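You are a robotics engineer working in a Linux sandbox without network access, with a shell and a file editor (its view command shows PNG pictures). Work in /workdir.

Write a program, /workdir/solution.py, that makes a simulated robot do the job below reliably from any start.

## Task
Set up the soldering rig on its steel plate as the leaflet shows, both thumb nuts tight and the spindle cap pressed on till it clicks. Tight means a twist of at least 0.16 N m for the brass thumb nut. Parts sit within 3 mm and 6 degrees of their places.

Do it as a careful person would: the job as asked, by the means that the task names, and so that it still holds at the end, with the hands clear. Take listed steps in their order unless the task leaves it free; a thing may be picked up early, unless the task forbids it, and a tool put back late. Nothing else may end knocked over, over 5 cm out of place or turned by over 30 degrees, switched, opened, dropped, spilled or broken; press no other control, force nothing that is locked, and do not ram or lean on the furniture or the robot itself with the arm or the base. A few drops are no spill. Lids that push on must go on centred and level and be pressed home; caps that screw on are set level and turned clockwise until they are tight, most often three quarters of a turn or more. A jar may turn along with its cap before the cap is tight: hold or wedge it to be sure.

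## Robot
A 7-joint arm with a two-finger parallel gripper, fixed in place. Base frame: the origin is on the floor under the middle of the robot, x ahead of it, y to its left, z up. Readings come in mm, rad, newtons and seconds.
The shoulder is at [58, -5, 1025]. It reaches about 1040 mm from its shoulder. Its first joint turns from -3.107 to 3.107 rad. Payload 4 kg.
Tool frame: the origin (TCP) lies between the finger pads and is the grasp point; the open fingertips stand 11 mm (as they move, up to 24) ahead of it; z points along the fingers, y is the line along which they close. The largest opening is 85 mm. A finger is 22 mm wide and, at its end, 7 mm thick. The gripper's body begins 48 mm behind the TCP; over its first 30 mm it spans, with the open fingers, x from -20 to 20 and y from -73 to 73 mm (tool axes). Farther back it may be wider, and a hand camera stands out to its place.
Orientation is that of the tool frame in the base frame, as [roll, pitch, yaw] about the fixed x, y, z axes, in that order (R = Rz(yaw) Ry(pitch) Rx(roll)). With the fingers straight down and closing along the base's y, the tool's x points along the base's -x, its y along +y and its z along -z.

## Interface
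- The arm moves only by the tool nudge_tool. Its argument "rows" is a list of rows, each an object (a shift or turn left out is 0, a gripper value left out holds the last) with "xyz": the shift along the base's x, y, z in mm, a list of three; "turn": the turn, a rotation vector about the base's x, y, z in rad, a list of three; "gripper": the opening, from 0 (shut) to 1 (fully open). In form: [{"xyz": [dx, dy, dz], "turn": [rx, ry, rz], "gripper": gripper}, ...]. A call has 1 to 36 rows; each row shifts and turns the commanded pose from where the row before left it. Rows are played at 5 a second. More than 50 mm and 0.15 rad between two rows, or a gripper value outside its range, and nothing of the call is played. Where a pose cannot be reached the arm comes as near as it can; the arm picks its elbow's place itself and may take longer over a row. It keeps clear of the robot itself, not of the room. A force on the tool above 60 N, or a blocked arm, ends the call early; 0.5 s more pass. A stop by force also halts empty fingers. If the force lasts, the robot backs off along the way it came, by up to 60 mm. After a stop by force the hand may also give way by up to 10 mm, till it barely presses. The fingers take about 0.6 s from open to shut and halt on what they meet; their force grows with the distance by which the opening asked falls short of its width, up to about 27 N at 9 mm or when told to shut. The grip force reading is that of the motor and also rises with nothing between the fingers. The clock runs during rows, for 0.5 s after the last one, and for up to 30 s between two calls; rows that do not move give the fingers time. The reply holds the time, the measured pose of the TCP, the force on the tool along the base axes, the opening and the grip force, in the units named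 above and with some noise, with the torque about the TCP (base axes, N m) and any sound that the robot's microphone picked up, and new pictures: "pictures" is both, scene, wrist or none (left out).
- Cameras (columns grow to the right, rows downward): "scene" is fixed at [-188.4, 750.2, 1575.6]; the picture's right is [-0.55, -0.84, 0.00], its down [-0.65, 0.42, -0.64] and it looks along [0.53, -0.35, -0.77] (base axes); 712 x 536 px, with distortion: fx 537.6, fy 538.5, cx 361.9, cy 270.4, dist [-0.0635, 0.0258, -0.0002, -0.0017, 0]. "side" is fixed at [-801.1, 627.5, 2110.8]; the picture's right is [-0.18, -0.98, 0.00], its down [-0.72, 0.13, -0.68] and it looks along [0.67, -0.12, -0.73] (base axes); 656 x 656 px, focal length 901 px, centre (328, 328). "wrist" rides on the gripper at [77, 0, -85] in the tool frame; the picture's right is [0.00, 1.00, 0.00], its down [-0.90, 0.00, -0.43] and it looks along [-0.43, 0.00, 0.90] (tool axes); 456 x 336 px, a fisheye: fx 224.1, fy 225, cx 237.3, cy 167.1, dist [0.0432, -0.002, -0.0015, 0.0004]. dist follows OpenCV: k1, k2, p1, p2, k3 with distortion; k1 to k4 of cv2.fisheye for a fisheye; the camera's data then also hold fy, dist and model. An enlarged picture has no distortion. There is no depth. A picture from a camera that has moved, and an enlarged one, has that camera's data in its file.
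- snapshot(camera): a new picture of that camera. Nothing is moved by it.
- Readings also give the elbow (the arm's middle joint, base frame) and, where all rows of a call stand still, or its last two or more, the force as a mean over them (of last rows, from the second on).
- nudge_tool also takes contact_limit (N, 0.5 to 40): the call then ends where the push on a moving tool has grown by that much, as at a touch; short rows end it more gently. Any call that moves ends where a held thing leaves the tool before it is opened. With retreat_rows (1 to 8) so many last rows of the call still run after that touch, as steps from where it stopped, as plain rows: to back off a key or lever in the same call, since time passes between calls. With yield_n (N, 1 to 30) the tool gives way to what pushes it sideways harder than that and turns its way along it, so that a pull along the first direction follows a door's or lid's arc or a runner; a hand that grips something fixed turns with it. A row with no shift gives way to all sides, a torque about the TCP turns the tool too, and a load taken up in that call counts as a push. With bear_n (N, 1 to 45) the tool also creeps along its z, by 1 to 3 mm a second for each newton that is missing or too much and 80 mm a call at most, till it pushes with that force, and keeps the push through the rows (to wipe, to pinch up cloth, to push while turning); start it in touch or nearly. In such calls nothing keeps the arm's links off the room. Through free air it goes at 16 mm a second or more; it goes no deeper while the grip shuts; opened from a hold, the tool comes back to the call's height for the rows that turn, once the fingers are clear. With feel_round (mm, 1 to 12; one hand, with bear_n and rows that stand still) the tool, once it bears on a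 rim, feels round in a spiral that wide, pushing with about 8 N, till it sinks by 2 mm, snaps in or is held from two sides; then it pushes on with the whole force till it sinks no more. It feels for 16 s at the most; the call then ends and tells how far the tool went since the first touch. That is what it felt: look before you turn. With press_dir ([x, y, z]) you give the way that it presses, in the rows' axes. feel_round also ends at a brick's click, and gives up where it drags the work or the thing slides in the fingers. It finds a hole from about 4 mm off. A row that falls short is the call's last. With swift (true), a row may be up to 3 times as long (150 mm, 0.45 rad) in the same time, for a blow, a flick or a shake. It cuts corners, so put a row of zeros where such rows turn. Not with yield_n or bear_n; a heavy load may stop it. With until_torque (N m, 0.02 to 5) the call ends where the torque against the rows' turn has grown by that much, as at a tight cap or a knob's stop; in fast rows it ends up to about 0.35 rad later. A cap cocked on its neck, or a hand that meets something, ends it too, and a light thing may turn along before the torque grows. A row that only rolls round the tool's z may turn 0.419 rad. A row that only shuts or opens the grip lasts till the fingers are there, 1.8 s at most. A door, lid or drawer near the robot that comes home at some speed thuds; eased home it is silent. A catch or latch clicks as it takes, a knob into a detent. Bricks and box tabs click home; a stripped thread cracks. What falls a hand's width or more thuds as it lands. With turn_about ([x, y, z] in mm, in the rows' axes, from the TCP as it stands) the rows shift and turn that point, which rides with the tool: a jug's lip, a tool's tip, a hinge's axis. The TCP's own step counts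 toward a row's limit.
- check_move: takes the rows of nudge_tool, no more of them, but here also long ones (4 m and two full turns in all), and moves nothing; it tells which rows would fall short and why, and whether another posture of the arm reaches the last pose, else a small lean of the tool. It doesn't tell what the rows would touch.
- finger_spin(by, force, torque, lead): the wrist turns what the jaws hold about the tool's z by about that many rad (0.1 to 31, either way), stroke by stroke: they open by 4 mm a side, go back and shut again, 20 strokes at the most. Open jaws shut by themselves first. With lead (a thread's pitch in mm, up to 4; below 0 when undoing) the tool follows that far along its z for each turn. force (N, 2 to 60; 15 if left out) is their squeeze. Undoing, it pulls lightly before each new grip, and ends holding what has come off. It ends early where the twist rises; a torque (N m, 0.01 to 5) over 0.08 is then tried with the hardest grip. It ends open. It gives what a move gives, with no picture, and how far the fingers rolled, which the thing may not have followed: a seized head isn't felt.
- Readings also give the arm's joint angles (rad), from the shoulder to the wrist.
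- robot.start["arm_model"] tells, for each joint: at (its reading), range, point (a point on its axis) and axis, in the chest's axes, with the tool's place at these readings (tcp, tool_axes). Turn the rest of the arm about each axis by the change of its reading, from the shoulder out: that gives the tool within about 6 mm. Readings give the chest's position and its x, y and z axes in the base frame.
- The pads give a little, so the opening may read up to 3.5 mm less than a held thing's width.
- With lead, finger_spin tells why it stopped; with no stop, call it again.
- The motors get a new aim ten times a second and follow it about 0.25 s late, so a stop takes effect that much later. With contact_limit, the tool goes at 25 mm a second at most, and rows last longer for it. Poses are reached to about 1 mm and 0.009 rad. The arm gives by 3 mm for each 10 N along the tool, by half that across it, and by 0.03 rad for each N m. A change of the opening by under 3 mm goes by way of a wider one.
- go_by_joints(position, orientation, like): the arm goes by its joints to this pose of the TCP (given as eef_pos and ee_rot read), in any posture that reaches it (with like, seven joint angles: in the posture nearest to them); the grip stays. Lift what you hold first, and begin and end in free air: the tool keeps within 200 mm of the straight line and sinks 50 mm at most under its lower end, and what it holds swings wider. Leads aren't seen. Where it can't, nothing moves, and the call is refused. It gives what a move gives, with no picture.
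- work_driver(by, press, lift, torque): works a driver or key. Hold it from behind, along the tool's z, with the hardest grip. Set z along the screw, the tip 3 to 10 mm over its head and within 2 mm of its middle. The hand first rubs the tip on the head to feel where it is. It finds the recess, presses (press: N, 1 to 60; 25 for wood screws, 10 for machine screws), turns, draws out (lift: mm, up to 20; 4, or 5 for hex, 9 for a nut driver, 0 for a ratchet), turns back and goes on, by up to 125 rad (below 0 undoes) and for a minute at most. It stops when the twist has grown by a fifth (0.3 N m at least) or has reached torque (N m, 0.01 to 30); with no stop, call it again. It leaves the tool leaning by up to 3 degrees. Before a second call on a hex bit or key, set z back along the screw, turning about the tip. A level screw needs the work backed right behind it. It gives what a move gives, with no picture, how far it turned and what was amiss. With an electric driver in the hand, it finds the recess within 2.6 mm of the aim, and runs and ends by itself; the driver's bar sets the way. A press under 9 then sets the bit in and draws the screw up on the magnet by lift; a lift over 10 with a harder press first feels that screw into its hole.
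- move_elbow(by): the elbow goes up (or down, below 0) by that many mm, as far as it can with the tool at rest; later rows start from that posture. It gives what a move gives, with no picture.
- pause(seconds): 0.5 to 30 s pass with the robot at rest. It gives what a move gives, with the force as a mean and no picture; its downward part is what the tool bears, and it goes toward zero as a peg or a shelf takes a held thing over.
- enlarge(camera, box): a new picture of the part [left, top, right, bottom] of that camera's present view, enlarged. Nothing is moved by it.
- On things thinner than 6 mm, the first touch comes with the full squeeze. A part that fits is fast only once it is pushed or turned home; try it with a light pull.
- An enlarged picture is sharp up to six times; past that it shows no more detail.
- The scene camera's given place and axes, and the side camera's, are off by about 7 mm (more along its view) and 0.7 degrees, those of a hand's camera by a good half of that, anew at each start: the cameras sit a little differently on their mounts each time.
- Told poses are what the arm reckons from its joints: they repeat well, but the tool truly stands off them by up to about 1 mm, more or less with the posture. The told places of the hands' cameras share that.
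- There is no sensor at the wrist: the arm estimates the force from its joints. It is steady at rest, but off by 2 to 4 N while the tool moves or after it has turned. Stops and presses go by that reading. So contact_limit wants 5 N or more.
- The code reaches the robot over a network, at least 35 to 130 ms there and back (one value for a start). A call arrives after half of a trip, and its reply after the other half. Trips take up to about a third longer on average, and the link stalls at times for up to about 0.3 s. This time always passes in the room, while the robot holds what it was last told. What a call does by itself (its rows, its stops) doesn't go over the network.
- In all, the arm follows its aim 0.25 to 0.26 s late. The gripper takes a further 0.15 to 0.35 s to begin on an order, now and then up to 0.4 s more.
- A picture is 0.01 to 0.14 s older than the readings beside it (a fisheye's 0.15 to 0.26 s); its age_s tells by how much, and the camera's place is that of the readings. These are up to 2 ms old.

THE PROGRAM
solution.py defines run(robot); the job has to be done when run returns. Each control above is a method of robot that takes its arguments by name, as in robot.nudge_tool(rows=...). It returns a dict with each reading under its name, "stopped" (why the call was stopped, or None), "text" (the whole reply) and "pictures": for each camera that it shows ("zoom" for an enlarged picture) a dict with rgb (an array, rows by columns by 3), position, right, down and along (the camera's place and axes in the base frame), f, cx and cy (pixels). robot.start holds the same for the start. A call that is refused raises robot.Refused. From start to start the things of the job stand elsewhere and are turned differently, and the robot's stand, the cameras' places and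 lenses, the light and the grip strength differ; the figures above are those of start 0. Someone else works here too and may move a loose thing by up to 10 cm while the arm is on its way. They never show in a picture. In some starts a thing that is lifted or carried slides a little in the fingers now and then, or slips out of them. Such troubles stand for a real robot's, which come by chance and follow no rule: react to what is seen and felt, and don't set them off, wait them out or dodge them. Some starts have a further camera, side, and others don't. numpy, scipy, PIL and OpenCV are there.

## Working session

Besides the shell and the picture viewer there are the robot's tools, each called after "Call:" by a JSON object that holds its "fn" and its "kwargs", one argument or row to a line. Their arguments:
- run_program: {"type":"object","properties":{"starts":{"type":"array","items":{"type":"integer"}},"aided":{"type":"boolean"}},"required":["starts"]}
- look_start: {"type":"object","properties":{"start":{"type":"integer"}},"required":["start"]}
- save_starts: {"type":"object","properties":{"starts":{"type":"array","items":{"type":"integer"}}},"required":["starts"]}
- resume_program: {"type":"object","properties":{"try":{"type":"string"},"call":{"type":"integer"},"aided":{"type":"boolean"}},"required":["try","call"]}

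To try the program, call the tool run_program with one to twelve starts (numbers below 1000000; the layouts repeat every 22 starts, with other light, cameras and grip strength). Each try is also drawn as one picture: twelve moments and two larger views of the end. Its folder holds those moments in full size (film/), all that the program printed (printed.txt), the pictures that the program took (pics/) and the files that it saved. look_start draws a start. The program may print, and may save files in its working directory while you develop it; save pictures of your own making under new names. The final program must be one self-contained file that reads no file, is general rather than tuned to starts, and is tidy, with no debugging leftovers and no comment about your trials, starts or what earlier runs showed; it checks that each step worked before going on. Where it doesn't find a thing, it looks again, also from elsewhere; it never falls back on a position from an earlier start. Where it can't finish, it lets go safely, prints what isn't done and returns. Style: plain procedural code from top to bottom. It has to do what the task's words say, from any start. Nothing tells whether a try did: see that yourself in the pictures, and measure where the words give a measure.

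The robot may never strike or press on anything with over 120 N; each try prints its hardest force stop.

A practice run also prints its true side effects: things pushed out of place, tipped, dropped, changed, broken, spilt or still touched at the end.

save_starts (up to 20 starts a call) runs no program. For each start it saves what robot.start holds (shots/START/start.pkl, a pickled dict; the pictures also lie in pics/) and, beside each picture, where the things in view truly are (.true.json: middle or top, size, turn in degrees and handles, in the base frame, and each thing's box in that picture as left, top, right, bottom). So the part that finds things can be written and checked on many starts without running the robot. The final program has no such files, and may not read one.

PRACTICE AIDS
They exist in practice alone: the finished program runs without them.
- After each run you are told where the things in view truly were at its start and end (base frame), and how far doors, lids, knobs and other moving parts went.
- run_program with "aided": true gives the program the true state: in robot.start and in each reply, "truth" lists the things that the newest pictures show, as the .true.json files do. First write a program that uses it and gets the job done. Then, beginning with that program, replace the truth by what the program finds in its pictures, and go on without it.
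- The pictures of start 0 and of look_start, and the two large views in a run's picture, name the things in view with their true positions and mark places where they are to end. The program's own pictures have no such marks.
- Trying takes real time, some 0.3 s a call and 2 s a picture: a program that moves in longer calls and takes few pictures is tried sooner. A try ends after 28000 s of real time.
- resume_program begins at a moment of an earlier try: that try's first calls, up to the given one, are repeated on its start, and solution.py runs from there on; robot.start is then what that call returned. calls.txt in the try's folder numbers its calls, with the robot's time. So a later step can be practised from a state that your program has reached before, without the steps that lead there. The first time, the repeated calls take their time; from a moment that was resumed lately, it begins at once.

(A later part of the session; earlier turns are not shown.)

```bash
cd /workdir; sed -n 470,905p solution.py
```

```text
def sample(image, pixels):
    pixels = pixels.astype(np.float32)
    return cv2.remap(image, pixels[..., 0], pixels[..., 1], cv2.INTER_LINEAR, borderMode=cv2.BORDER_REPLICATE)


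def slopes(rgb, blur):
    """Slopes across and down the picture, as whole numbers, and the slope that its grain alone reaches."""
    smooth = cv2.GaussianBlur(np.sqrt(rgb.astype(np.float32) + 8), (0, 0), blur)
    across, down = (cv2.Sobel(smooth, cv2.CV_32F, dx, 1 - dx, scale=500) for dx in (1, 0))
    grain = np.percentile(np.sqrt((across[::3, ::3] ** 2 + down[::3, ::3] ** 2).sum(2)), 35)
    return across.astype(np.int16), down.astype(np.int16), max(2.0 * float(grain), 200)


def edges_near(view, pixels, normals, reach):
    """Picture edges that run like the model's, along each normal: their offsets and their plainness."""
    steps = np.arange(-np.ceil(reach) - 1, np.ceil(reach) + 2)
    line = pixels[:, None] + steps[None, :, None] * normals[:, None]
    across, down, grain = view["slopes"]
    gx, gy = (sample(slope, line).astype(float) for slope in (across, down))
    slope = np.sqrt(((gx * normals[:, None, :1] + gy * normals[:, None, 1:]) ** 2).sum(2))
    aligned = slope ** 2 / ((gx ** 2 + gy ** 2).sum(2) + 1e-9)
    before, here, after = slope[:, :-2], slope[:, 1:-1], slope[:, 2:]
    peak = (here > before) & (here >= after) & in_picture(view, line[:, 1:-1])
    offset = steps[1:-1] + peak * 0.5 * (before - after) / np.minimum(before - 2 * here + after, -1e-9)
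    plain = peak * aligned[:, 1:-1] ** 3 * here ** 2 / (here ** 2 + (2 * grain) ** 2)
    return offset, plain * (0.5 + 0.5 * here / (here.max(1, keepdims=True) + 1e-9))


def fit(terms, spread, blurs, count=400):
    """Find the parameters that lay the shapes' edges on the pictures' edges.

    A term is (view, mesh, parameters -> pose in the camera's frame, covering bodies); spread is how far each
    parameter may be off, and blurs are the shrinking distances (mm) within which edges attract.
    """
    x = np.zeros(len(spread))
    stiffness = np.diag(1 / np.square(spread))
    for blur in blurs:
        matches = []
        for view, shape, place, covers in terms:
            T = place(x)
            points, pixels, normals, weight = edge_points(view, shape, T, count, covers)
            if len(points) < 8:
                continue
            size = np.median(apply(T, points)[:, 2]) / view["f"]
            width = max(blur / size, 0.7)
            rates = [((project(view, apply(place(x + step), points)) - pixels) * normals).sum(1) / step.sum()
                     for step in np.diag(spread) * 1e-3]
            matches.append((*edges_near(view, pixels, normals, 3 * width), np.array(rates).T, weight, width))
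        change = np.zeros(len(x))
        for _ in range(6):
            A, b = stiffness.copy(), -stiffness @ x
            for offset, plain, rates, weight, width in matches:
                pull = plain * np.exp(-0.5 * ((offset - (rates @ change)[:, None]) / width) ** 2)
                total = pull.sum(1) + 1e-9
                trust = weight * total / (total + 0.3) / (4 + 2 * width ** 2)
                A += rates.T @ (trust[:, None] * rates)
                b += rates.T @ (trust * (pull * offset).sum(1) / total)
            change = np.linalg.solve(A, b)
        x = x + change
    return x


def support(view, shape, T, covers=(), slack=0.45):
    """The share of the shape's visible edges that the picture confirms, and how many points that rests on."""
    points, pixels, normals, weight = edge_points(view, shape, T, 400, covers)
    if len(points) < 8:
        return 0.0, 0
    width = max(slack * view["f"] / np.median(apply(T, points)[:, 2]), 1.0)
    offset, plain = edges_near(view, pixels, normals, 2 * width)
    found = (plain * np.exp(-0.5 * (offset / width) ** 2)).max(1)
    return float(found @ weight / weight.sum()), len(points)


# ---------------------------------------------------------------- finding things

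HEAPS = [(height, "any") for height in range(0, 50, 8)]


def table_colour(rgb):
    """The colour of the brightest wide patches of a picture."""
    small = cv2.resize(rgb, None, fx=0.25, fy=0.25, interpolation=cv2.INTER_AREA).astype(np.float32)
    darkest = cv2.erode(small.min(2), np.ones((5, 5)))
    return np.median(small[darkest >= 0.93 * np.percentile(darkest, 92)], 0)


def tones(view, blur):
    """A picture's brightness, red over green and blue over green against the table's, as logarithms."""
    white = now["white"] * np.clip(table_colour(view["rgb"]).sum() / now["white"].sum(), 0.8, 1.25)
    tone = np.log(cv2.GaussianBlur(view["rgb"].astype(np.float32), (0, 0), blur) / white.astype(np.float32) + 0.05)
    return tone.mean(2), tone[..., 0] - tone[..., 1], tone[..., 2] - tone[..., 1]


def layers(view):
    """Maps from 0 to 255 of each colour, of bare ground, of edges near by, and of edges in eight directions."""
    if "layers" not in view:
        light, red, blue = tones(view, 1.2)
        maps = view["layers"] = np.zeros((*light.shape, LAYER["edges"] + 8), np.uint8)
        for name, (l, r, b, play) in COLOURS.items():
            off = ((light - l) / play) ** 2 + ((red - r) ** 2 + (blue - b) ** 2) / (0.045 + 0.25 * np.hypot(r, b)) ** 2
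            maps[..., LAYER[name]] = 255 * np.exp(-0.5 * off)
        maps[..., LAYER["brass"]] = np.maximum(maps[..., LAYER["brass"]], 0.8 * maps[..., LAYER["glare"]])
        maps[..., LAYER["any"]] = 128
        maps[..., LAYER["ground"]] = np.maximum(maps[..., LAYER["table"]], maps[..., LAYER["wood"]])
        across, down, grain = map(np.float32, view["slopes"])
        whole = (across ** 2 + down ** 2).sum(2) + 1e-9
        pixels = np.stack(np.meshgrid(*map(np.arange, whole.shape[::-1])), -1)
        for k in range(8):
            way = np.float32([np.cos(k * np.pi / 8), np.sin(k * np.pi / 8)])
            slope = ((across * way[0] + down * way[1]) ** 2).sum(2)
            flanks = np.maximum(sample(slope, pixels + 3 * way), sample(slope, pixels - 3 * way))
            ridge = np.maximum(np.sqrt(slope) - np.sqrt(flanks), 0)
            plain = (slope / whole) ** 4 * ridge ** 2 / (ridge ** 2 + grain ** 2)
            maps[..., LAYER["edges"] + k] = 255 * cv2.GaussianBlur(cv2.dilate(plain, np.ones((3, 3))), (0, 0), 1.0)
        maps[..., LAYER["busy"]] = cv2.dilate(maps[..., LAYER["edges"]:].max(2), np.ones((9, 9)))
    return view["layers"]


def camera(view):
    """From the base frame to the frame of the camera that took the view."""
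    return inv(view["told"] @ now["mount error"])


def colour_spots(shape, turn, count):
    """Spots spread over the upper faces of a turned shape: (points, colours)."""
    share = shape["area"] * np.clip(shape["normal"] @ turn[2, :3] + 0.5, 0, 1)
    share *= shape["colour"] != LAYER["any"]
    face = np.searchsorted(np.cumsum(share) / share.sum(), (np.arange(count) + 0.5) / count)
    mix = np.random.default_rng(0).dirichlet([1, 1, 1], count)
    return apply(turn, (shape["tri"][face] * mix[..., None]).sum(1)), shape["colour"][face]


def read_off(view, places, points, layer):
    """For each place, the sum of the layers' values at these offsets from it, and how many were in the picture."""
    T, (height, width) = camera(view), view["rgb"].shape[:2]
    places, points = apply(T, places).astype(np.float32), (points @ T[:3, :3].T).astype(np.float32)
    sums = np.zeros((2, len(places)))
    for first in range(0, len(places), 1000):
        x, y, z = (places[first:first + 1000, k, None] + points[:, k] for k in range(3))
        scale = np.float32(view["f"]) / np.maximum(z, 1)
        u, v = (np.rint(a * scale + np.float32(c)).astype(np.int32) for a, c in zip((x, y), view["centre"]))
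        inside = (u >= 0) & (u < width) & (v >= 0) & (v < height)
        values = layers(view).take(((v * width + u) * layers(view).shape[2] + layer) * inside)
        sums[:, first:first + 1000] = (values * inside).sum(1) / 255, inside.sum(1)
    return sums


def likely_places(views, shape, turn, grid, floor):
    """How well each place suits a part, whichever way it points: its colours, on bare ground, with edges near."""
    points, colours = colour_spots(shape, turn, 100)
    radius = norm(apply(turn, shape["corners"])[:, :2], axis=1).max()
    core = np.nonzero(norm(points[:, :2], axis=1) < max(1.1 * np.ptp(points[:, :2], axis=0).min() / 2, 6))[0]
    core = core[np.linspace(0, len(core) - 1, 12).astype(int)]
    halo = ring(radius + 8, radius + 8, radius + 8, 0)[1::3]
    sums = np.zeros((3, 2, len(grid)))
    for view in views:
        near = in_picture(view, project(view, apply(camera(view), grid)), 0)
        for k, probe in enumerate(((points[core], colours[core]), (halo, LAYER[floor]), (points[core], LAYER["busy"]))):
            sums[k][:, near] += read_off(view, grid[near], *probe)
    colour, ground, busy = sums[:, 0] / (sums[:, 1] + 2)
    return colour * (0.15 + ground) * (0.1 + busy if radius < 30 else 1)


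def rough_scores(views, shape, turn, places, floor):
    """How well the pictures suit the colours and the edges of a turned shape at each place."""
    spots, colours = colour_spots(shape, turn, 50)
    corners = apply(turn, shape["corners"])
    ways = ring(1, 1, 1, 0)[1::2]
    halo = corners[(ways @ corners.T).argmax(1)] * [1, 1, 0] + 7 * ways
    sums = np.zeros((3, 2, len(places)))
    for view in views:
        pixels = project(view, apply(camera(view), places))
        tiles = np.where(in_picture(view, pixels, -20), (pixels + 20) // 125 @ [1, 10], -1)
        for tile in np.unique(tiles[tiles >= 0]):
            near = tiles == tile
            middle = places[near].mean(0)
            T = camera(view) @ moved(turn, middle)
            points, _, normals, weight = edge_points(view, shape, T, 90)
            shows = unhidden(apply(camera(view), np.r_[spots, halo] + middle), [(shape, T)])
            way = np.rint(np.arctan2(normals[:, 1], normals[:, 0]) * 8 / np.pi).astype(int) % 8
            probes = ((spots[shows[:50]], colours[shows[:50]]), (halo[shows[50:]], LAYER[floor]),
                      (apply(turn, points[weight > 0.5]), LAYER["edges"] + way[weight > 0.5]))
            for k, probe in enumerate(probes):
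                sums[k][:, near] += read_off(view, places[near], *probe)
    colour, ground, edges = sums[:, 0] / (sums[:, 1] + 4)
    return colour * (0.3 + 0.7 * ground) * (edges + 0.15 * (floor == "any")) ** 2


def guesses(views, name, turns, middle, radius, floors, count):
    """Rough poses at which the pictures speak for a part, the likeliest first.

    A floor is a height and the colour round the part. Heaps count only where something is about so high.
    """
    shape = SHAPES[name]
    size = np.ptp(shape["corners"], axis=0)[:2].min()
    step = np.clip(size / 14, 2.5, 5)
    span = np.arange(-radius, radius, step)
    level = np.stack(np.meshgrid(span + middle[0], span + middle[1], TABLE), -1).reshape(-1, 3)
    fair = room_at("remoteness", *level.T[:2]) < size / 2 + 22 if "room" in now else np.ones(len(level), bool)
    if floors is HEAPS:
        heights = heights_round(middle, radius, step).clip(0, 60)
        low, high = (spread(heights, disc(int(size / step) + 3)).ravel() for spread in (cv2.erode, cv2.dilate))
        grids = [level[fair & (low - 9 < z) & (z < high + 5)] + [0, 0, z] for z, _ in floors]
    else:
        for thing in loose():
            fair &= ~within(level, corners_of(thing), 0)
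        grids = [level[fair] + [0, 0, z] for z, _ in floors]
    likely = [likely_places(views, shape, turns[0], grid, floor) for grid, (_, floor) in zip(grids, floors)]
    ranked = np.sort(np.concatenate([[0], *likely]))[-max(60000 // len(turns), 4000):]
    grids = [grid[merit > max(ranked[0], 0.25 * ranked[-1])] for grid, merit in zip(grids, likely)]
    scores = np.array([np.concatenate([rough_scores(views, shape, turn, grid, floor) for grid, (_, floor) in zip(grids, floors)])
                       for turn in turns])
    grid, best, score = np.concatenate(grids), scores.argmax(0), scores.max(0)
    found = []
    while len(found) < count and score.max(initial=0) > 0.003:
        k = score.argmax()
        guess = dict(name=name, pose=moved(turns[best[k]], grid[k]))
        if name == "plate" or not any(overlap(guess, other) for other in things
                                      if floors is not HEAPS or "seated" not in other or other["name"] == name):
            found.append(guess["pose"])
        score[norm((grid - grid[k])[:, :2], axis=1) < 0.7 * size] = 0
    return found


def resting(shape, turn):
    """The turned shape, set down on z = 0 with its middle over the origin."""
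    corners = apply(turn, shape["corners"])
    return moved(turn, -np.r_[(corners.max(0) + corners.min(0))[:2] / 2, corners[:, 2].min()])


def turns_of(name, tip):
    """All the ways in which a part may point when it is tipped over by so many degrees."""
    shape, repeats = SHAPES[name], 1 if tip % 180 else SYMMETRY[name]
    count = int(np.clip(0.7 * norm(np.ptp(shape["corners"], axis=0)[:2]), 24, 72)) // repeats if repeats else 1
    return [resting(shape, flat(0, 0, 0, 2 * np.pi * k / count / max(repeats, 1)) @ pose(turn=(np.radians(tip), 0, 0)))
            for k in range(count)]


def main_colour(shape):
    """The colour that covers most of a shape, and the middle of the faces that have it."""
    colour = np.bincount(shape["colour"], shape["area"]).argmax()
    return colour, np.average(shape["tri"].mean(1), 0, shape["area"] * (shape["colour"] == colour))


def corners_of(thing):
    return apply(thing["pose"], SHAPES[thing["name"]]["corners"])


def covers(view, skip):
    """The fingers and the things that stand on the plate, which may hide others: meshes in the camera's frame."""
    bodies = [(name, view["hand"] @ pad_pose(view["width"], side)) for name in ("pad", "finger") for side in (1, -1)]
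    bodies += [(thing["name"], thing["pose"]) for thing in things
               if all(thing is not other for other in skip) and ("seated" in thing or "held" in thing)]
    return [(SHAPES[name], camera(view) @ T) for name, T in bodies]


def refine(views, some, spread, blurs, frame=np.eye(4)):
    """Move some things, as one, to where they suit the pictures best.

    Spread is the play of the first of them: three shifts and three turns along the frame's axes.
    """
    first = inv(frame) @ some[0]["pose"]

    def change(x):
        return frame @ moved(first, x[:3], x[3:]) @ inv(frame @ first)

    terms = [(view, SHAPES[thing["name"]], lambda x, C=camera(view), T=thing["pose"]: C @ change(x) @ T,
              [(SHAPES[other["name"]], camera(view) @ other["pose"]) for other in some if other is not thing]
              + covers(view, some)) for view in views for thing in some
             if in_picture(view, project(view, apply(camera(view), thing["pose"][:3, 3])), -250)]
    best = change(fit(terms, np.maximum(spread, 1e-4), blurs))
    for thing in some:
        thing["pose"] = best @ thing["pose"]


def agreement(views, thing):
    """How far the pictures' edges and colours bear out a thing's pose, from 0 to 1."""
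    shape = SHAPES[thing["name"]]
    spots, colours = colour_spots(shape, thing["pose"], 150)
    edges, colour = np.zeros(2), np.zeros(2)
    for view in views:
        T, others = camera(view) @ thing["pose"], covers(view, [thing])
        share, count = support(view, shape, T, others)
        if count:
            edges += share * count, count
            shows = unhidden(apply(camera(view), spots), [(shape, T), *others])
            colour += np.ravel(read_off(view, np.zeros((1, 3)), spots[shows], colours[shows]))
    return (edges[0] / (edges[1] + 20)) ** 2 * np.sqrt(colour[0] / (colour[1] + 5))


def spill(views, thing):
    """How much of a thing's main colour goes on beyond its outline, as it does where the match is something larger."""
    layer, sums = main_colour(SHAPES[thing["name"]])[0], np.zeros((2, 2))
    for view in views:
        corners = apply(camera(view), corners_of(thing))
        hull = cv2.convexHull(project(view, corners).astype(np.float32))[:, 0]
        if in_picture(view, hull).all():
            inside = cv2.fillConvexPoly(np.zeros(view["rgb"].shape[:2], np.uint8), hull.round().astype(np.int32), 1)
            away = signed_distance(inside) * corners[:, 2].mean() / view["f"]
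            for k, zone in enumerate(((away > 2) & (away < 5), away < 0)):
                sums[k] += layers(view)[zone, layer].sum(), zone.sum()
    beyond, on_it = sums[:, 0] / (sums[:, 1] + 1)
    return beyond / (on_it + 1)


# ---------------------------------------------------------------- what stands in the hand's way

RAY_STEP, RING_STEP = 0.003, 2.0
LEVELS = np.r_[-1, np.arange(0, 60, 1.0), np.arange(60, 120, 5), np.arange(120, 400, 20)]


def disc(size):
    return cv2.getStructuringElement(cv2.MORPH_ELLIPSE, (size, size))


def grown(mask, size):
    return cv2.dilate(mask.astype(np.uint8), disc(size)) > 0


def opened(mask, size):
    return cv2.morphologyEx(mask.astype(np.uint8), cv2.MORPH_OPEN, disc(size)) > 0


def outline_of(view, some):
    """The pixels that these things cover, with a margin."""
    covered = np.zeros(view["rgb"].shape[:2], np.uint8)
    for thing in some:
        corners = project(view, apply(camera(view) @ thing["pose"], SHAPES[thing["name"]]["corners"]))
        cv2.fillConvexPoly(covered, cv2.convexHull(corners.clip(-2000, 2000).astype(np.int32)), 1)
    return grown(covered, 17)


def within(places, points, margin):
    """Which places lie inside the convex outline of these points, seen from above."""
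    inside = np.ones(places.shape[:-1], bool)
    for side in ConvexHull(points[:, :2]).equations:
        inside[inside] = places[inside][:, :2] @ side[:2] + side[2] < margin
    return inside


def find_walls(places, table, wall):
    """The walls, as directions and distances from the shoulder: straight edges of the table with a wall's colour beyond."""
    walls = []
    spots = places[table & grown(~table, 3) & grown(wall & ~table, 61)]
    angles = np.radians(np.arange(0, 360, 0.5))
    ways = np.c_[np.cos(angles), np.sin(angles)]
    farthest = np.percentile(places[table][::160] @ ways.T, 97, axis=0)
    for _ in range(2):
        counts = np.array([np.histogram(spots @ way, 400, (0, 1200))[0] for way in ways])
        counts *= 3 * np.arange(400) > np.maximum(farthest, 100)[:, None]
        way, step = np.unravel_index(counts.argmax(), counts.shape)
        if counts.max() > 40:
            walls.append((ways[way], 3.0 * step + 22))
            spots = spots[spots @ ways[way] < 3 * step - 18]
    return walls


def map_room(views):
    """Map the height of all that is not a part, on rays from the shoulder: tray, leads, leaflet, box, wall."""
    angles = now["bearing"] + RAY_STEP * np.arange(-500, 500)[:, None]
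    out = RING_STEP * np.arange(600)
    grid = np.stack(np.broadcast_arrays(out * np.cos(angles), out * np.sin(angles), TABLE - SHOULDER[2]), -1)
    grid = (grid + SHOULDER).astype(np.float32)
    votes = np.zeros((*grid.shape[:2], 5), np.uint8)
    for view in views:
        light, red, _ = tones(view, 3.0)
        calm = cv2.dilate(np.abs(tones(view, 1.2)[0] - light), disc(9)) < 0.035
        known = outline_of(view, things)
        wood, bare = (np.abs(red - 0.21) < 0.11) & (light > -1), (np.abs(red) < 0.04) & (light > -0.8)
        wide = opened(known | wood | bare & calm, 35)
        wall = (np.abs(red + 0.1) < 0.06) & calm & ~known
        marks = np.dstack([known | (wood | bare) & calm, wide, wood & ~known, wall, np.ones_like(wall)])
        for band, tally in zip(np.split(grid, 10), np.split(votes, 10)):
            pixels = project(view, apply(camera(view), band))
            tally += sample(marks.astype(np.uint8), pixels) * in_picture(view, pixels)[..., None]
    now["marks"] = np.where(grown(votes[..., 4] == 0, 9)[..., None], (votes > 0) | now.get("marks", False), votes > 0)
    plain, wide, wood, wall, _ = now["marks"].transpose(2, 0, 1)
    _, label, stats, _ = cv2.connectedComponentsWithStats(wide.astype(np.uint8))
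    table = label == 1 + stats[1:, cv2.CC_STAT_AREA].argmax()
    now["walls"] = find_walls(grid[..., :2] - np.float32(SHOULDER[:2]), table, wall)
    behind = wall_gap(grid) < 0
    beyond_front = (np.cumsum(table, 1) > 0) & ~grown(behind, 35)
    small, big = opened(~plain & beyond_front, 4), opened(~table & beyond_front, 27)
    thickness = cv2.distanceTransform(small.astype(np.uint8), cv2.DIST_L2, 5) * RING_STEP
    run_in = np.cumsum(big, 1)
    run_in -= np.maximum.accumulate(run_in * ~big, 1)
    room = np.max([np.clip(5 * thickness - 20, 7.9, 20) * small, np.maximum(80, 1.9 * RING_STEP * run_in) * big,
                   500 * behind], 0)
    _, label, stats, _ = cv2.connectedComponentsWithStats(opened(wood & table, 3).astype(np.uint8))
    for k in np.nonzero(stats[1:, cv2.CC_STAT_AREA] > 100)[0] + 1:
        tray = within(grid, grid[label == k], 0) if stats[k, cv2.CC_STAT_AREA] > 3000 else label == k
        room = np.maximum(room, 7.9 * tray)
    for corners in now["stands"]:
        room = np.maximum(room, (corners[:, 2].min() - TABLE - 1) * within(grid, corners, -4))
    now.update(room=room, table=table & (room == 0), remoteness=RING_STEP * signed_distance(table))


def room_at(name, x, y):
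    """The values of a map of the room at these places."""
    x, y = x - SHOULDER[0], y - SHOULDER[1]
    ray = np.rint(wrap(np.arctan2(y, x) - now["bearing"]) / RAY_STEP).astype(int) + 500
    return now[name][ray.clip(0, 999), np.rint(np.hypot(x, y) / RING_STEP).astype(int).clip(0, 599)]


def heights_round(middle, half, step, skip=None):
    """The height of everything but one thing above the table, on a square grid round a place."""
    x, y = np.meshgrid(*(m + np.arange(-half, half, step) for m in middle[:2]))
    parts = np.zeros(x.shape, np.float32)
    faces = np.concatenate([apply(thing["pose"], SHAPES[thing["name"]]["tri"]) for thing in things if thing is not skip])
    faces = faces[np.abs(faces[:, :, :2] - middle[:2]).max(2).min(1) < half + 150]
    for face in faces[np.argsort(faces[:, :, 2].max(1))]:
        corners = np.rint((face[:, :2] - middle[:2] + half) / step * 8).astype(np.int32)
        cv2.fillConvexPoly(parts, corners, float(face[:, 2].max() - TABLE), shift=3)
    return np.maximum(parts, room_at("room", x, y))


def signed_distance(solid):
    solid = solid.astype(np.uint8)
    return (np.minimum(cv2.distanceTransform(1 - solid, cv2.DIST_L2, 5), 300)
            - np.minimum(cv2.distanceTransform(solid, cv2.DIST_L2, 5), 300))


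def clearance_near(middle, skip=None):
    """A function that tells how far points near a place are, sideways, from what is as high as they are."""
    heights = heights_round(middle, 260, 1.0, skip)
    slices = np.empty((len(LEVELS), *heights.shape), np.int8)
    for k, level in enumerate(LEVELS):
        if k and not ((heights > LEVELS[k - 1]) & (heights <= level)).any():
            slices[k] = slices[k - 1]
        else:
            slices[k] = 5 * signed_distance(heights > level).clip(-25, 25)

    def clearance(points):
        column, row = np.moveaxis(np.rint(points[..., :2] - middle[:2] + 260).astype(int).clip(0, 519), -1, 0)
        return slices[np.maximum(np.searchsorted(LEVELS, points[..., 2] - TABLE, "right") - 1, 0), row, column] / 5
    return clearance
```

```bash
cd /workdir; sed -n 905,1345p solution.py
```

```text
    return clearance


# ---------------------------------------------------------------- choosing grips and ways

# Where each part is gripped: x along it, the way the fingers close, its width there, the height of the fingertips
# and of the top of the gripped faces above its underside, and how much less this grip is liked.
SITES = {"spacer": [(0, 90, 16, 4, 18, 0)],
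         "carrier": [(0, 90, 56, -7, 5.8, 0), (0, 90, 56, -1.2, 5.8, 2), (35, 90, 56, -1.2, 5.8, 6), (51.3, 90, 31.5, 6, 9, 12)],
         "board": [(0, 90, 49, -4.2, 1.6, 0), (0, 90, 49, -1.2, 1.6, 8), (25, 90, 49, -1.2, 1.6, 11), (-25, 90, 49, -1.2, 1.6, 11)],
         "clamp": [(-5.8, 90, 13.9, 0.6, 7.8, 0), (7, 0, 32, -5, 7.8, 3), (7, 0, 32, 1, 7.8, 14)],
         "nut": [(0, 90, 24, 3, 12.7, 0)],
         "cradle": [(0, 90, 28, 0.8, 7.8, 0), (0, 0, 80, 0.8, 7.8, 3), (34.15, 0, 6.1, 9.5, 30, 10)],
         "dish": [(0, 90, 54.2, 4.6, 12.5, 0), (0, 0, 54.2, 4.6, 12.5, 0)],
         "jar": [(0, 90, 34.6, 14, 38, 0), (0, 90, 34.6, 24, 38, 0.5)],
         "tin": [(0, 90, 46.2, 9, 22.7, 0)],
         "sponge": [(0, 90, 47, 7.5, 16.5, 0), (0, 0, 47, 7.5, 16.5, 0)],
         "spindle": [(0, 90, 8, 30, 51, 0)],
         "spool": [(0, 90, 50, 1, 28, 0)],
         "cap": [(0, 90, 18, 3, 12, 0)],
         "iron": [(-27, 90, 19, 3, 13.4, 0), (-45, 90, 19, 3, 13.4, 0.7)]}
# These are brought only to so far above their seats: the board and the sponge, where the fingertips would meet what
# lies round them; the nut and the cap, where screwing and pressing begin.
DROPS = {"board": 3.8, "sponge": 3.5, "nut": 4.8, "cap": 3.4}
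TILTS = np.radians(sorted(range(-55, 56, 5), key=abs))
# How far each open finger may stand off a part, and how much less that is liked.
GAPS = ((6, 0), (3, 0.4), (1.5, 3))
REVERSIBLE = ("spacer", "spool", "sponge")
# Costs of a hand pose or a plan: up to the first it is easy, from the second on it will not do.
EASY, HOPELESS = 10, 60
BY_FEEL = dict(contact_limit=12)


@functools.cache
def hand_points(width):
    """Points on the outside of the hand at this opening, in the tool frame, and the room that each of them wants."""
    tip, y = fingertip(width), width / 2

    def sheet(x, low, high, z, step):
        spans = [np.linspace(a, b, int((b - a) / step) + 2) for a, b in (x, (low, high))]
        return np.stack(np.meshgrid(*spans, z), -1).reshape(-1, 3)

    pads = np.r_[sheet((-9, 9), y, y + 6.6, tip, 7), sheet((-11, 11), y, y + 6.8, [tip - 2, tip - 10], 7)]
    links = np.concatenate([sheet((-13, 13), y + out - 8, y + out, tip - back, 9)
                            for back, out in ((18, 15), (27, 20), (35, 24), (48, 31))])
    body = np.concatenate([sheet((-20, 20), 0, max(y + 31, 62), [-48, -80], 21), sheet((40, 102), 0, 25, [-70, -125], 21),
                           *(ring(48, 48, 48, z)[:18:3] for z in range(-78, -360, -40))])
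    room = np.repeat([3.0, 5.0, 14.0], [len(pads), len(links), len(body)])
    half = np.r_[pads, links, body]
    return np.r_[half, half * [1, -1, 1]], np.r_[room, room]


def lowest(hand, width):
    """The height of the finger pads' lowest corner."""
    corners = itertools.product((-9, 9), (-width / 2, width / 2), [fingertip(width)])
    return apply(hand, list(corners))[:, 2].min()


def grip_at(site, turn, tilt, roll=0.0):
    """The hand's pose in a part's frame that grips it at a site, turned about its upright and tilted.

    A hand that also leans to the side holds the part across its corners, with the lower fingertip at its foot.
    """
    x, way, width, tips, top, _ = site
    hand = pose(turn=(roll, 0, 0)) @ pose(turn=(0, tilt, 0)) @ DOWN
    pad = apply(hand, np.stack(np.meshgrid(np.arange(-11, 12), 0, fingertip(width) - np.arange(37)), -1).reshape(-1, 3))
    rise = (1 if roll else tips) - lowest(hand, width)
    touching = pad[pad[:, 2] + rise < top]
    aside = -np.tan(roll) * (rise - (top + 1) / 2)
    return flat(x, 0, 0, np.radians(way - 90) + turn) @ moved(hand, (-touching[:, 0].mean(), aside, rise))


def rolls_at(site):
    """How the hand may lean to the side at a site: not at all, or so far that the higher fingertip still reaches it."""
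    roll = min(np.arcsin(np.clip((site[4] - 5) / site[2], 0, 1)), 0.3)
    return (0, roll, -roll) if roll > 0.1 else (0,)


def spread_out(hands, points):
    """The places of points on the hand, for each of these hand poses."""
    return points @ hands[:, :3, :3].transpose(0, 2, 1) + hands[:, None, :3, 3]


def trouble(hands, width, gap, clearance):
    """How badly these hand poses suit the arm and what stands round them."""
    points, room = map(np.concatenate, zip(hand_points(min(width + 2 * gap, 85)), hand_points(width)))
    spots = spread_out(hands, points)
    spots[..., 2] += 3.8 - 0.76 * room
    short = np.clip(1 - clearance(spots) / room, 0, 3).max(1)
    high = hands.copy()
    high[:, 2, 3] = np.maximum(high[:, 2, 3] + 50, TABLE + 110)
    effort = np.maximum(strain(hands), strain(high))
    return 6 * short ** 3 + effort ** 2 + 400 * np.maximum(effort - 1, 0) + 10 * (effort > 1)


def alike(name, T):
    """All poses in which a part stands as it does at T."""
    count = SYMMETRY[name] or 72
    return np.array([T @ flat(0, 0, 0, 2 * np.pi * k / count) for k in range(count)])


def upside_down(name):
    return pose((0, 0, SHAPES[name]["corners"][:, 2].max()), (np.pi, 0, 0))


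def way_to_pick(thing, grip, width, clearance):
    """The best use of a grip on a thing as it lies: its cost, the hand's pose, the thing's pose in the hand."""
    poses = alike(thing["name"], thing["pose"])
    if thing["name"] in REVERSIBLE:
        poses = np.r_[poses, poses @ upside_down(thing["name"])]
    elif lean_of(thing["pose"]) > 2:
        grip = upside_down(thing["name"]) @ grip
    hands = poses @ grip
    usable = (np.abs(hands[:, 2, 1]) < 0.45) & (hands[:, 2, 2] < -0.55)
    if not usable.any():
        return dict(cost=np.inf)
    poses, hands, rises = poses[usable], hands[usable], 0
    slant = hands[:, 2, 1]
    if lean_of(thing["pose"]) > 0.05:
        floor = max(corners_of(thing)[:, 2].min(), TABLE)
        rises = np.maximum(floor + 1 - np.array([lowest(hand, width) for hand in hands]), 0)
        hands[:, :3, 3] += ([0, 0, 1] - slant[:, None] * hands[:, :3, 1]) * (rises / (1 - slant ** 2))[:, None]
    costs = np.array([trouble(pose((0, 0, 1.2)) @ hands, width, gap, clearance) + dislike for gap, dislike in GAPS])
    costs += 3 * (1 - hands[:, 2, 2] ** 2) + 30 * slant ** 2 + (rises / 4) ** 2
    for other in thing["blocked"]:
        costs += 8 * ((hands[:, :3, :3] * other[:3, :3]).sum((1, 2)) > 1 + 2 * np.cos(0.2))
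    gap, k = np.unravel_index(costs.argmin(), costs.shape)
    return dict(cost=costs.min(), hand=hands[k], held=inv(hands[k]) @ poses[k], width=width, gap=GAPS[gap][0])


def free_spot(thing):
    """A clear piece of table within easy reach, on which a thing can be set down to be gripped anew."""
    middle = stance(now["bearing"], 520, 0, 0)[:3, 3]
    x, y = np.meshgrid(*(m + np.arange(-400, 400, 4.0) for m in middle[:2]))
    free = 4 * signed_distance((heights_round(middle, 400, 4.0, thing) > 0) | ~room_at("table", x, y))
    high = 4 * signed_distance(room_at("room", x, y) > 50)
    merit = np.minimum(free, 55) + 0.3 * np.minimum(high, 150) - 0.1 * np.abs(distance_out((x, y)) - 520)
    return np.array([x.flat[merit.argmax()], y.flat[merit.argmax()], TABLE])


def lying_at(name, spot, turn=np.eye(4)):
    """The poses in which a part, turned so, can be set down on a spot."""
    rest = resting(SHAPES[name], turn)
    return np.array([flat(*spot, yaw) @ rest for yaw in np.arange(72) * np.pi / 36])


def way_to_put(goals, held, width, clearance, slack=0.0):
    """The best of these goals for a thing that is held so: its cost and the goal, raised where the fingers need it."""
    hands = goals @ inv(held)
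    raised = max(TABLE + 0.7 - lowest(hands[0], width), 0)
    costs = trouble(pose((0, 0, raised + slack)) @ hands, width, 3, clearance) + 1000 * (hands[0, 2, 2] > -0.55)
    return costs.min() + raised, pose((0, 0, raised)) @ goals[costs.argmin()]


def plan_move(thing, seat):
    """The best grip for taking a thing to its seat; or, if none serves for both ends, to a free spot on the table.

    There it is stood upright; one that lies upside down is first laid on its side.
    """
    name, best = thing["name"], dict(cost=np.inf)
    at_pick = clearance_near(thing["pose"][:3, 3], thing)
    upright, overturned = lean_of(thing["pose"]) < 0.2, lean_of(thing["pose"]) > 2 and name not in REVERSIBLE
    for detour in (0, 5):
        if detour > best["cost"] or (detour and best["cost"] < HOPELESS and (name == "board" or "set aside" in thing)):
            break
        spot = free_spot(thing) if detour else seat[:3, 3]
        goals = lying_at(name, spot) if detour else alike(name, moved(seat, (0, 0, DROPS.get(name, 0))))
        at_goal = clearance_near(spot, thing)
        dislike_of_tilt = 0.3
        if name == "nut" and not detour:
            dislike_of_tilt = 20 if strain(goals @ grip_at(SITES[name][0], 0, 0)).min() < 1 or not upright else 1
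        leaning = detour and SYMMETRY[name] and lean_of(thing["pose"]) < 0.05
        grips = [(site, turn, roll) for site in SITES[name] for turn in ((0, np.pi) if SYMMETRY[name] else (0,))
                 for roll in (rolls_at(site) if leaning else (0,))]
        for tilt, (site, turn, roll) in itertools.product(TILTS, grips):
            cost = detour + site[5] + 3 * tilt ** 2 + (tilt != 0) * dislike_of_tilt + 2 * (roll != 0)
            pick = way_to_pick(thing, grip_at(site, turn, tilt, roll), site[2], at_pick) if cost < best["cost"] else best
            if cost + pick["cost"] < best["cost"]:
                if overturned and detour:
                    closing, along = pick["held"][1:3, :3]
                    quarter = np.pi / 2 * closing * -np.sign(np.cross(closing, along)[2])
                    goals = lying_at(name, spot, pose(turn=quarter))
                more, goal = way_to_put(goals, pick["held"], site[2], at_goal)
                if cost + pick["cost"] + more < best["cost"]:
                    best = dict(pick, cost=cost + pick["cost"] + more, goal=goal, direct=not detour)
    return best


def route(goal, step):
    """The best way from above the hand's pose to above the goal, as poses about a step apart.

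    Also tells whether that way, and the goal itself, are clear.
    """
    points = hand_points(round(now["width"]))[0]
    held = [thing for thing in things if "held" in thing]
    for thing in held:
        points = np.r_[points, apply(thing["held"], SHAPES[thing["name"]]["corners"][::3])]
    middle = stance(now["bearing"], 550, 0, 0)[:3, 3]
    heights = cv2.dilate(heights_round(middle, 750, 3.0, *held).astype(np.float32), disc(7))
    a, b = stance_of(now["hand"]), stance_of(goal)

    def way(level, turning_place, lean, step):
        ends = np.maximum([a, b], np.where(np.arange(6) == 2, level, -np.inf))
        between = [np.r_[turning_place, ends[:, 2].mean(), end[3], lean * end[4:]] for end in ends] if turning_place else []
        return np.array(swing([ends[0], *between, ends[1]], step))

    def headroom(hands):
        spots = spread_out(hands, points)
        column, row = np.moveaxis(((spots[..., :2] - middle[:2] + 750) / 3).round().astype(int).clip(0, 499), -1, 0)
        return spots[..., 2] - TABLE - heights[row, column]

    least, best = np.inf, None
    places = [(), a[:2], b[:2], (a + b)[:2] / 2, (now["bearing"], 520), ((a[0] + b[0]) / 2, 520)]
    options = [(tuple(place), 1) for place in places] + [(place, 0) for place in places[4:] if abs(a[4]) + abs(b[4]) > 0.3]
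    for rise, option in itertools.product((0, 15, 30, 45, 65, 90, 130, 180), options):
        if rise < least:
            hands = way(min(a[2], b[2]) + rise, *option, 15)
            cost = rise + len(hands) + 20 * (headroom(hands) < 12).sum() + 3000 * max(strain(hands).max() - 1, 0)
            if cost < least:
                least, best = cost, (min(a[2], b[2]) + rise, *option)
    return way(*best, step), headroom(way(*best, 15)).min() > 3, headroom(goal[None]).min() > 3


def straighten(robot):
    """Bring the arm back into its usual posture, high over the middle of the work place."""
    home = stance(now["bearing"], 480, SURVEY_HEIGHT, -np.pi / 2)
    for shift in ([0, 0, 1], [1, 1, 1]):
        play(robot, straight(now["hand"], moved(now["hand"], (home - now["hand"])[:3, 3] * shift)), rest=2)
    unfold(robot, home)


def travel(robot, goal):
    """Go up, over and down to a pose, by feel where the way is not clear. Tells whether the hand got there."""
    step = 30 if any("held" in thing for thing in things) else 45
    for _ in range(2):
        over, way_clear, goal_clear = route(goal, step)
        if over[0][2, 3] > now["hand"][2, 3] + 3 and not play(robot, straight(now["hand"], over[0], step)):
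            return False
        if not follow(robot, over, **({} if way_clear else BY_FEEL)):
            return False
        if close_to(now["hand"], over[-1], 15, 0.12):
            play(robot, straight(now["hand"], goal, step), rest=2, **({} if goal_clear else BY_FEEL))
            return close_to(now["hand"], goal, 6, 0.05)
        straighten(robot)
    return False


# ---------------------------------------------------------------- surveying the table

KIT = ["spacer", "spacer", "carrier", "board", "clamp", "clamp", "nut", "nut", "cradle", "dish", "jar", "tin", "sponge",
       "spindle", "spool", "cap", "iron"]
# Bearing from the middle of the work place (degrees), distance out, and tilt (degrees) of the hand for a survey.
STATIONS = [(-12, 460, -22), (-8, 600, 0), (8, 500, 0), (24, 600, 0), (40, 540, 0)]
# These parts wait on stands: their heights, and the colour round them.
STANDS = {"carrier": (14, "ground"), "board": (16, "wood"), "clamp": (13, "wood")}
# By how many degrees each part may lie tipped over.
TIPS = {"spacer": (90,), "clamp": (90, 180, 270), "nut": (45, 90, 135, 180), "cradle": (90, 180), "dish": (180,),
        "jar": (90, 180), "tin": (90, 180), "sponge": (90,), "spindle": (96, 180), "spool": (90,), "cap": (90, 180)}
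SMALL = ("nut", "spacer", "cap")
SURVEY_HEIGHT = 1060.0
COARSE, FINE = (3, 2, 1.3, 0.9, 0.6, 0.5), (2, 1.3, 0.9, 0.6, 0.4, 0.3, 0.2)
ASIDES = (0, 6, -8, 25)
# Scores from which a place is worth a closer look, from which a part counts as seen, and from which it is beyond doubt.
WORTH_A_LOOK, PLAUSIBLE, SURE = 0.05, 0.11, 0.2


def survey(robot, aside):
    """Pictures of the whole work place from high above."""
    views = []
    for offset, out, tilt in STATIONS:
        way = now["bearing"] + np.radians(offset + aside)
        goal = stance(way, out, SURVEY_HEIGHT, -np.pi / 2, np.radians(tilt))
        if "room" not in now and (now["joints"][1] < 0 or abs(now["joints"][2]) > 1.5):
            unfold(robot, goal)
        if "room" in now:
            travel(robot, goal)
        else:
            play(robot, rows_along(swing([stance_of(now["hand"]), stance_of(goal)], 45)), rest=2)
        left, right = (-20, -360) if tilt else (160, -140)
        for r in (330, 570, 810):
            corners = [(r + k, y, TABLE) for k in (-150, 150) for y in (left, right)]
            views.append(look(robot, apply(flat(*SHOULDER[:2], 0, way), corners)))
    return views


def look_at_fingers(robot):
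    views = []
    for width in (49, 85):
        set_opening(robot, width)
        tip = fingertip(width)
        corners = itertools.product((-14, 14), (-width / 2 - 10, width / 2 + 10), (tip - 40, tip + 3))
        views.append(look(robot, apply(now["hand"], list(corners))))
    return views


def calibrate(finger_views, views=(), plate=None):
    """Find how the camera sits on the hand, from the finger pads and from the plate as seen from several places."""
    def mount(x):
        return pose(x[:3], x[3:6])

    terms = [(view, SHAPES["pad"], lambda x, w=view["width"], side=side: inv(CAMERA_MOUNT @ mount(x)) @ pad_pose(w + x[6], side), ())
             for view in finger_views for side in (1, -1)]
    terms += [(view, SHAPES["plate"], lambda x, T=view["told"]: inv(T @ mount(x)) @ moved(plate["pose"], x[7:10], (0, 0, x[10])), ())
              for view in views]
    x = fit(terms, np.array([5, 5, 5, 0.007, 0.007, 0.007, 0.15, 4, 4, 0.7, 0.02]), (6, 4, 3, 2, 1.5, 1, 0.7, 0.5, 0.3, 0.2))
    now["mount error"] = mount(x)
    if plate:
        plate["pose"] = moved(plate["pose"], x[7:10], (0, 0, x[10]))


def play_of(thing, shift):
    """How far a loose thing's pose may be off: one that stands upright stays so, and at its height."""
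    if lean_of(thing["pose"]) > 0.05:
        return shift, shift, 3, 0.3, 0.3, 0.2
    return shift, shift, 0.5, 0, 0, 0.1 * (SYMMETRY[thing["name"]] > 0)


def collar_at_rear(views, iron):
    """Whether the pictures show the iron's black collar at the end where its pose has the rear of the handle."""
    black = np.zeros(2)
    for view, (end, first) in itertools.product(views, enumerate((8, -102))):
        spots = apply(iron["pose"], [(first + x, 0, 14.5) for x in range(0, 22, 2)])
        spots = spots[unhidden(apply(camera(view), spots), covers(view, things))]
        black[end] += read_off(view, np.zeros((1, 3)), spots, LAYER["black"])[0, 0]
    return black[1] > black[0] + 0.2


def score_of(views, thing):
    """A thing's agreement with the pictures. A small toppled part must also not be a piece of something else."""
    score = agreement(views, thing)
    if thing["name"] in SMALL and lean_of(thing["pose"]) > 0.2:
        score *= np.exp(-12 * max(spill(views, thing) - 0.06, 0))
    return score / 2 if thing["name"] == "iron" and collar_at_rear(views, thing) else score


def both_ways(name, T):
    """A part's pose and, if its ends differ, that pose with the ends swapped."""
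    centre = apply(T, main_colour(SHAPES[name])[1])
    return [T] + [pose(centre, (0, 0, np.pi)) @ pose(-centre) @ T] * (SYMMETRY[name] == 1)


def candidates(views, name, middle, radius, floors, tip=0):
    """Poses at which the pictures show a part, each with its score."""
    small = np.ptp(SHAPES[name]["corners"], axis=0)[:2].max() < 35
    found = []
    for T in guesses(views, name, turns_of(name, tip), middle, radius, floors, 6 if small and not tip else 3):
        for start in both_ways(name, T):
            thing = dict(name=name, pose=start)
            refine(views, [thing], play_of(thing, 3), (6, 4) * (name == "plate") + COARSE)
            if floors is HEAPS:
                fit_aslant(views, thing)
            found.append(dict(thing, score=score_of(views, thing)))
    return found


def middle_of(thing):
    corners = SHAPES[thing["name"]]["corners"]
    return apply(thing["pose"], (corners.max(0) + corners.min(0)) / 2)


def overlap(a, b):
    """Whether the middle of one thing lies within the other or, if they are of a kind, right above it."""
    def inside(one, other):
        corners = SHAPES[other["name"]]["corners"]
        spot = apply(inv(other["pose"]), middle_of(one))
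        margin = 25 if one["name"] == other["name"] else -2 if "seated" in other else 5
        top = PLATE_TOP if other["name"] == "plate" else corners[:, 2].max() + margin
        return (spot > corners.min(0) - 5).all() and (spot < np.r_[corners.max(0)[:2] + 5, top]).all()
    return inside(a, b) or (b["name"] != "plate" and inside(b, a))


def missing():
    names = list(KIT)
    for thing in things[1:]:
        names.remove(thing["name"])
    return names


def loose():
    return [thing for thing in things[1:] if "seated" not in thing and "held" not in thing]


def rig():
    return things[:1] + [thing for thing in things if "seated" in thing]


def forget(thing):
    things[:] = [other for other in things if other is not thing]


def merit_of(thing):
    """A find's score, lessened where it is toppled or hemmed in by clutter."""
    merit = thing["score"] * (1 - 0.3 * (lean_of(thing["pose"]) > 0.2) - 0.2 * abs(np.sin(2 * lean_of(thing["pose"]))))
    corners, ways = corners_of(thing), ring(1, 1, 1, 0)
    rim = corners[(ways @ corners.T).argmax(1)]
    halos = np.array([rim + 16 * ways, (rim + middle_of(thing)) / 2 + 22 * ways])
    merit *= np.mean(room_at("remoteness", *halos.T[:2]).min(1) < 10) ** 2
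    if "first room" in now and room_at("first room", *middle_of(thing)[:2]) > corners_of(thing)[:, 2].min() - TABLE + 3:
        merit *= 0.5
    return merit


def doubts_about(thing):
    """How often a close look found nothing at a thing's place."""
    return sum(norm(middle_of(thing) - middle_of(other)) < 8 for other in now["refuted"])


def find_missing(views, middle, radius, least, names=KIT, any_way_up=True, hints=(), fallen=()):
    """Search the pictures for the parts whose places are not known; round where one fell, also on top of other things."""
    found = list(hints)
    for name in dict.fromkeys(name for name in missing() if name in names):
        floors = [(0, "ground"), (8, "wood")]
        for tip in (0, *TIPS.get(name, ()) * any_way_up):
            stand = [STANDS[name]] if name in STANDS and not tip else []
            found += candidates(views, name, middle, radius, stand + floors * (any_way_up or not stand), tip)
            if name in fallen:
                found += candidates(views, name, fallen[name], min(radius, 110), HEAPS, tip)

    def promise(thing):
        away = norm((middle_of(thing) - fallen[thing["name"]])[:2]) if thing["name"] in fallen else np.inf
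        return merit_of(thing) * 0.3 ** doubts_about(thing) * (1 + 2 * np.exp(-(away / 130) ** 2))

    for thing in sorted(found, key=promise, reverse=True):
        twins = [other for other in things if other["name"] == thing["name"]]
        rivals = loose() + twins if any(thing is hint for hint in hints) else things
        if (thing["name"] in missing() and thing["score"] > least and doubts_about(thing) < 3
                and merit_of(thing) > WORTH_A_LOOK and not any(overlap(thing, other) for other in rivals)):
            things.append(thing)
            thing.update(disturbed="first room" in now, blocked=thing.get("blocked", []))


def best_plate(views, middle, radius):
    found = candidates(views, "plate", middle, radius, [(0, "ground")])
    return max(found, key=lambda thing: thing["score"], default=None)


def get_bearings(robot):
    """Find the plate, the parts and what else stands on the table. Tells whether the plate was found."""
    scene = robot.start["pictures"]["scene"]
    middle = scene["position"] + scene["along"] * (TABLE - scene["position"][2]) / scene["along"][2]
    now.update(bearing=bearing(middle), refuted=[], stands=[], fallen={}, surveys=0, lens=robot.start["pictures"]["wrist"])
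```

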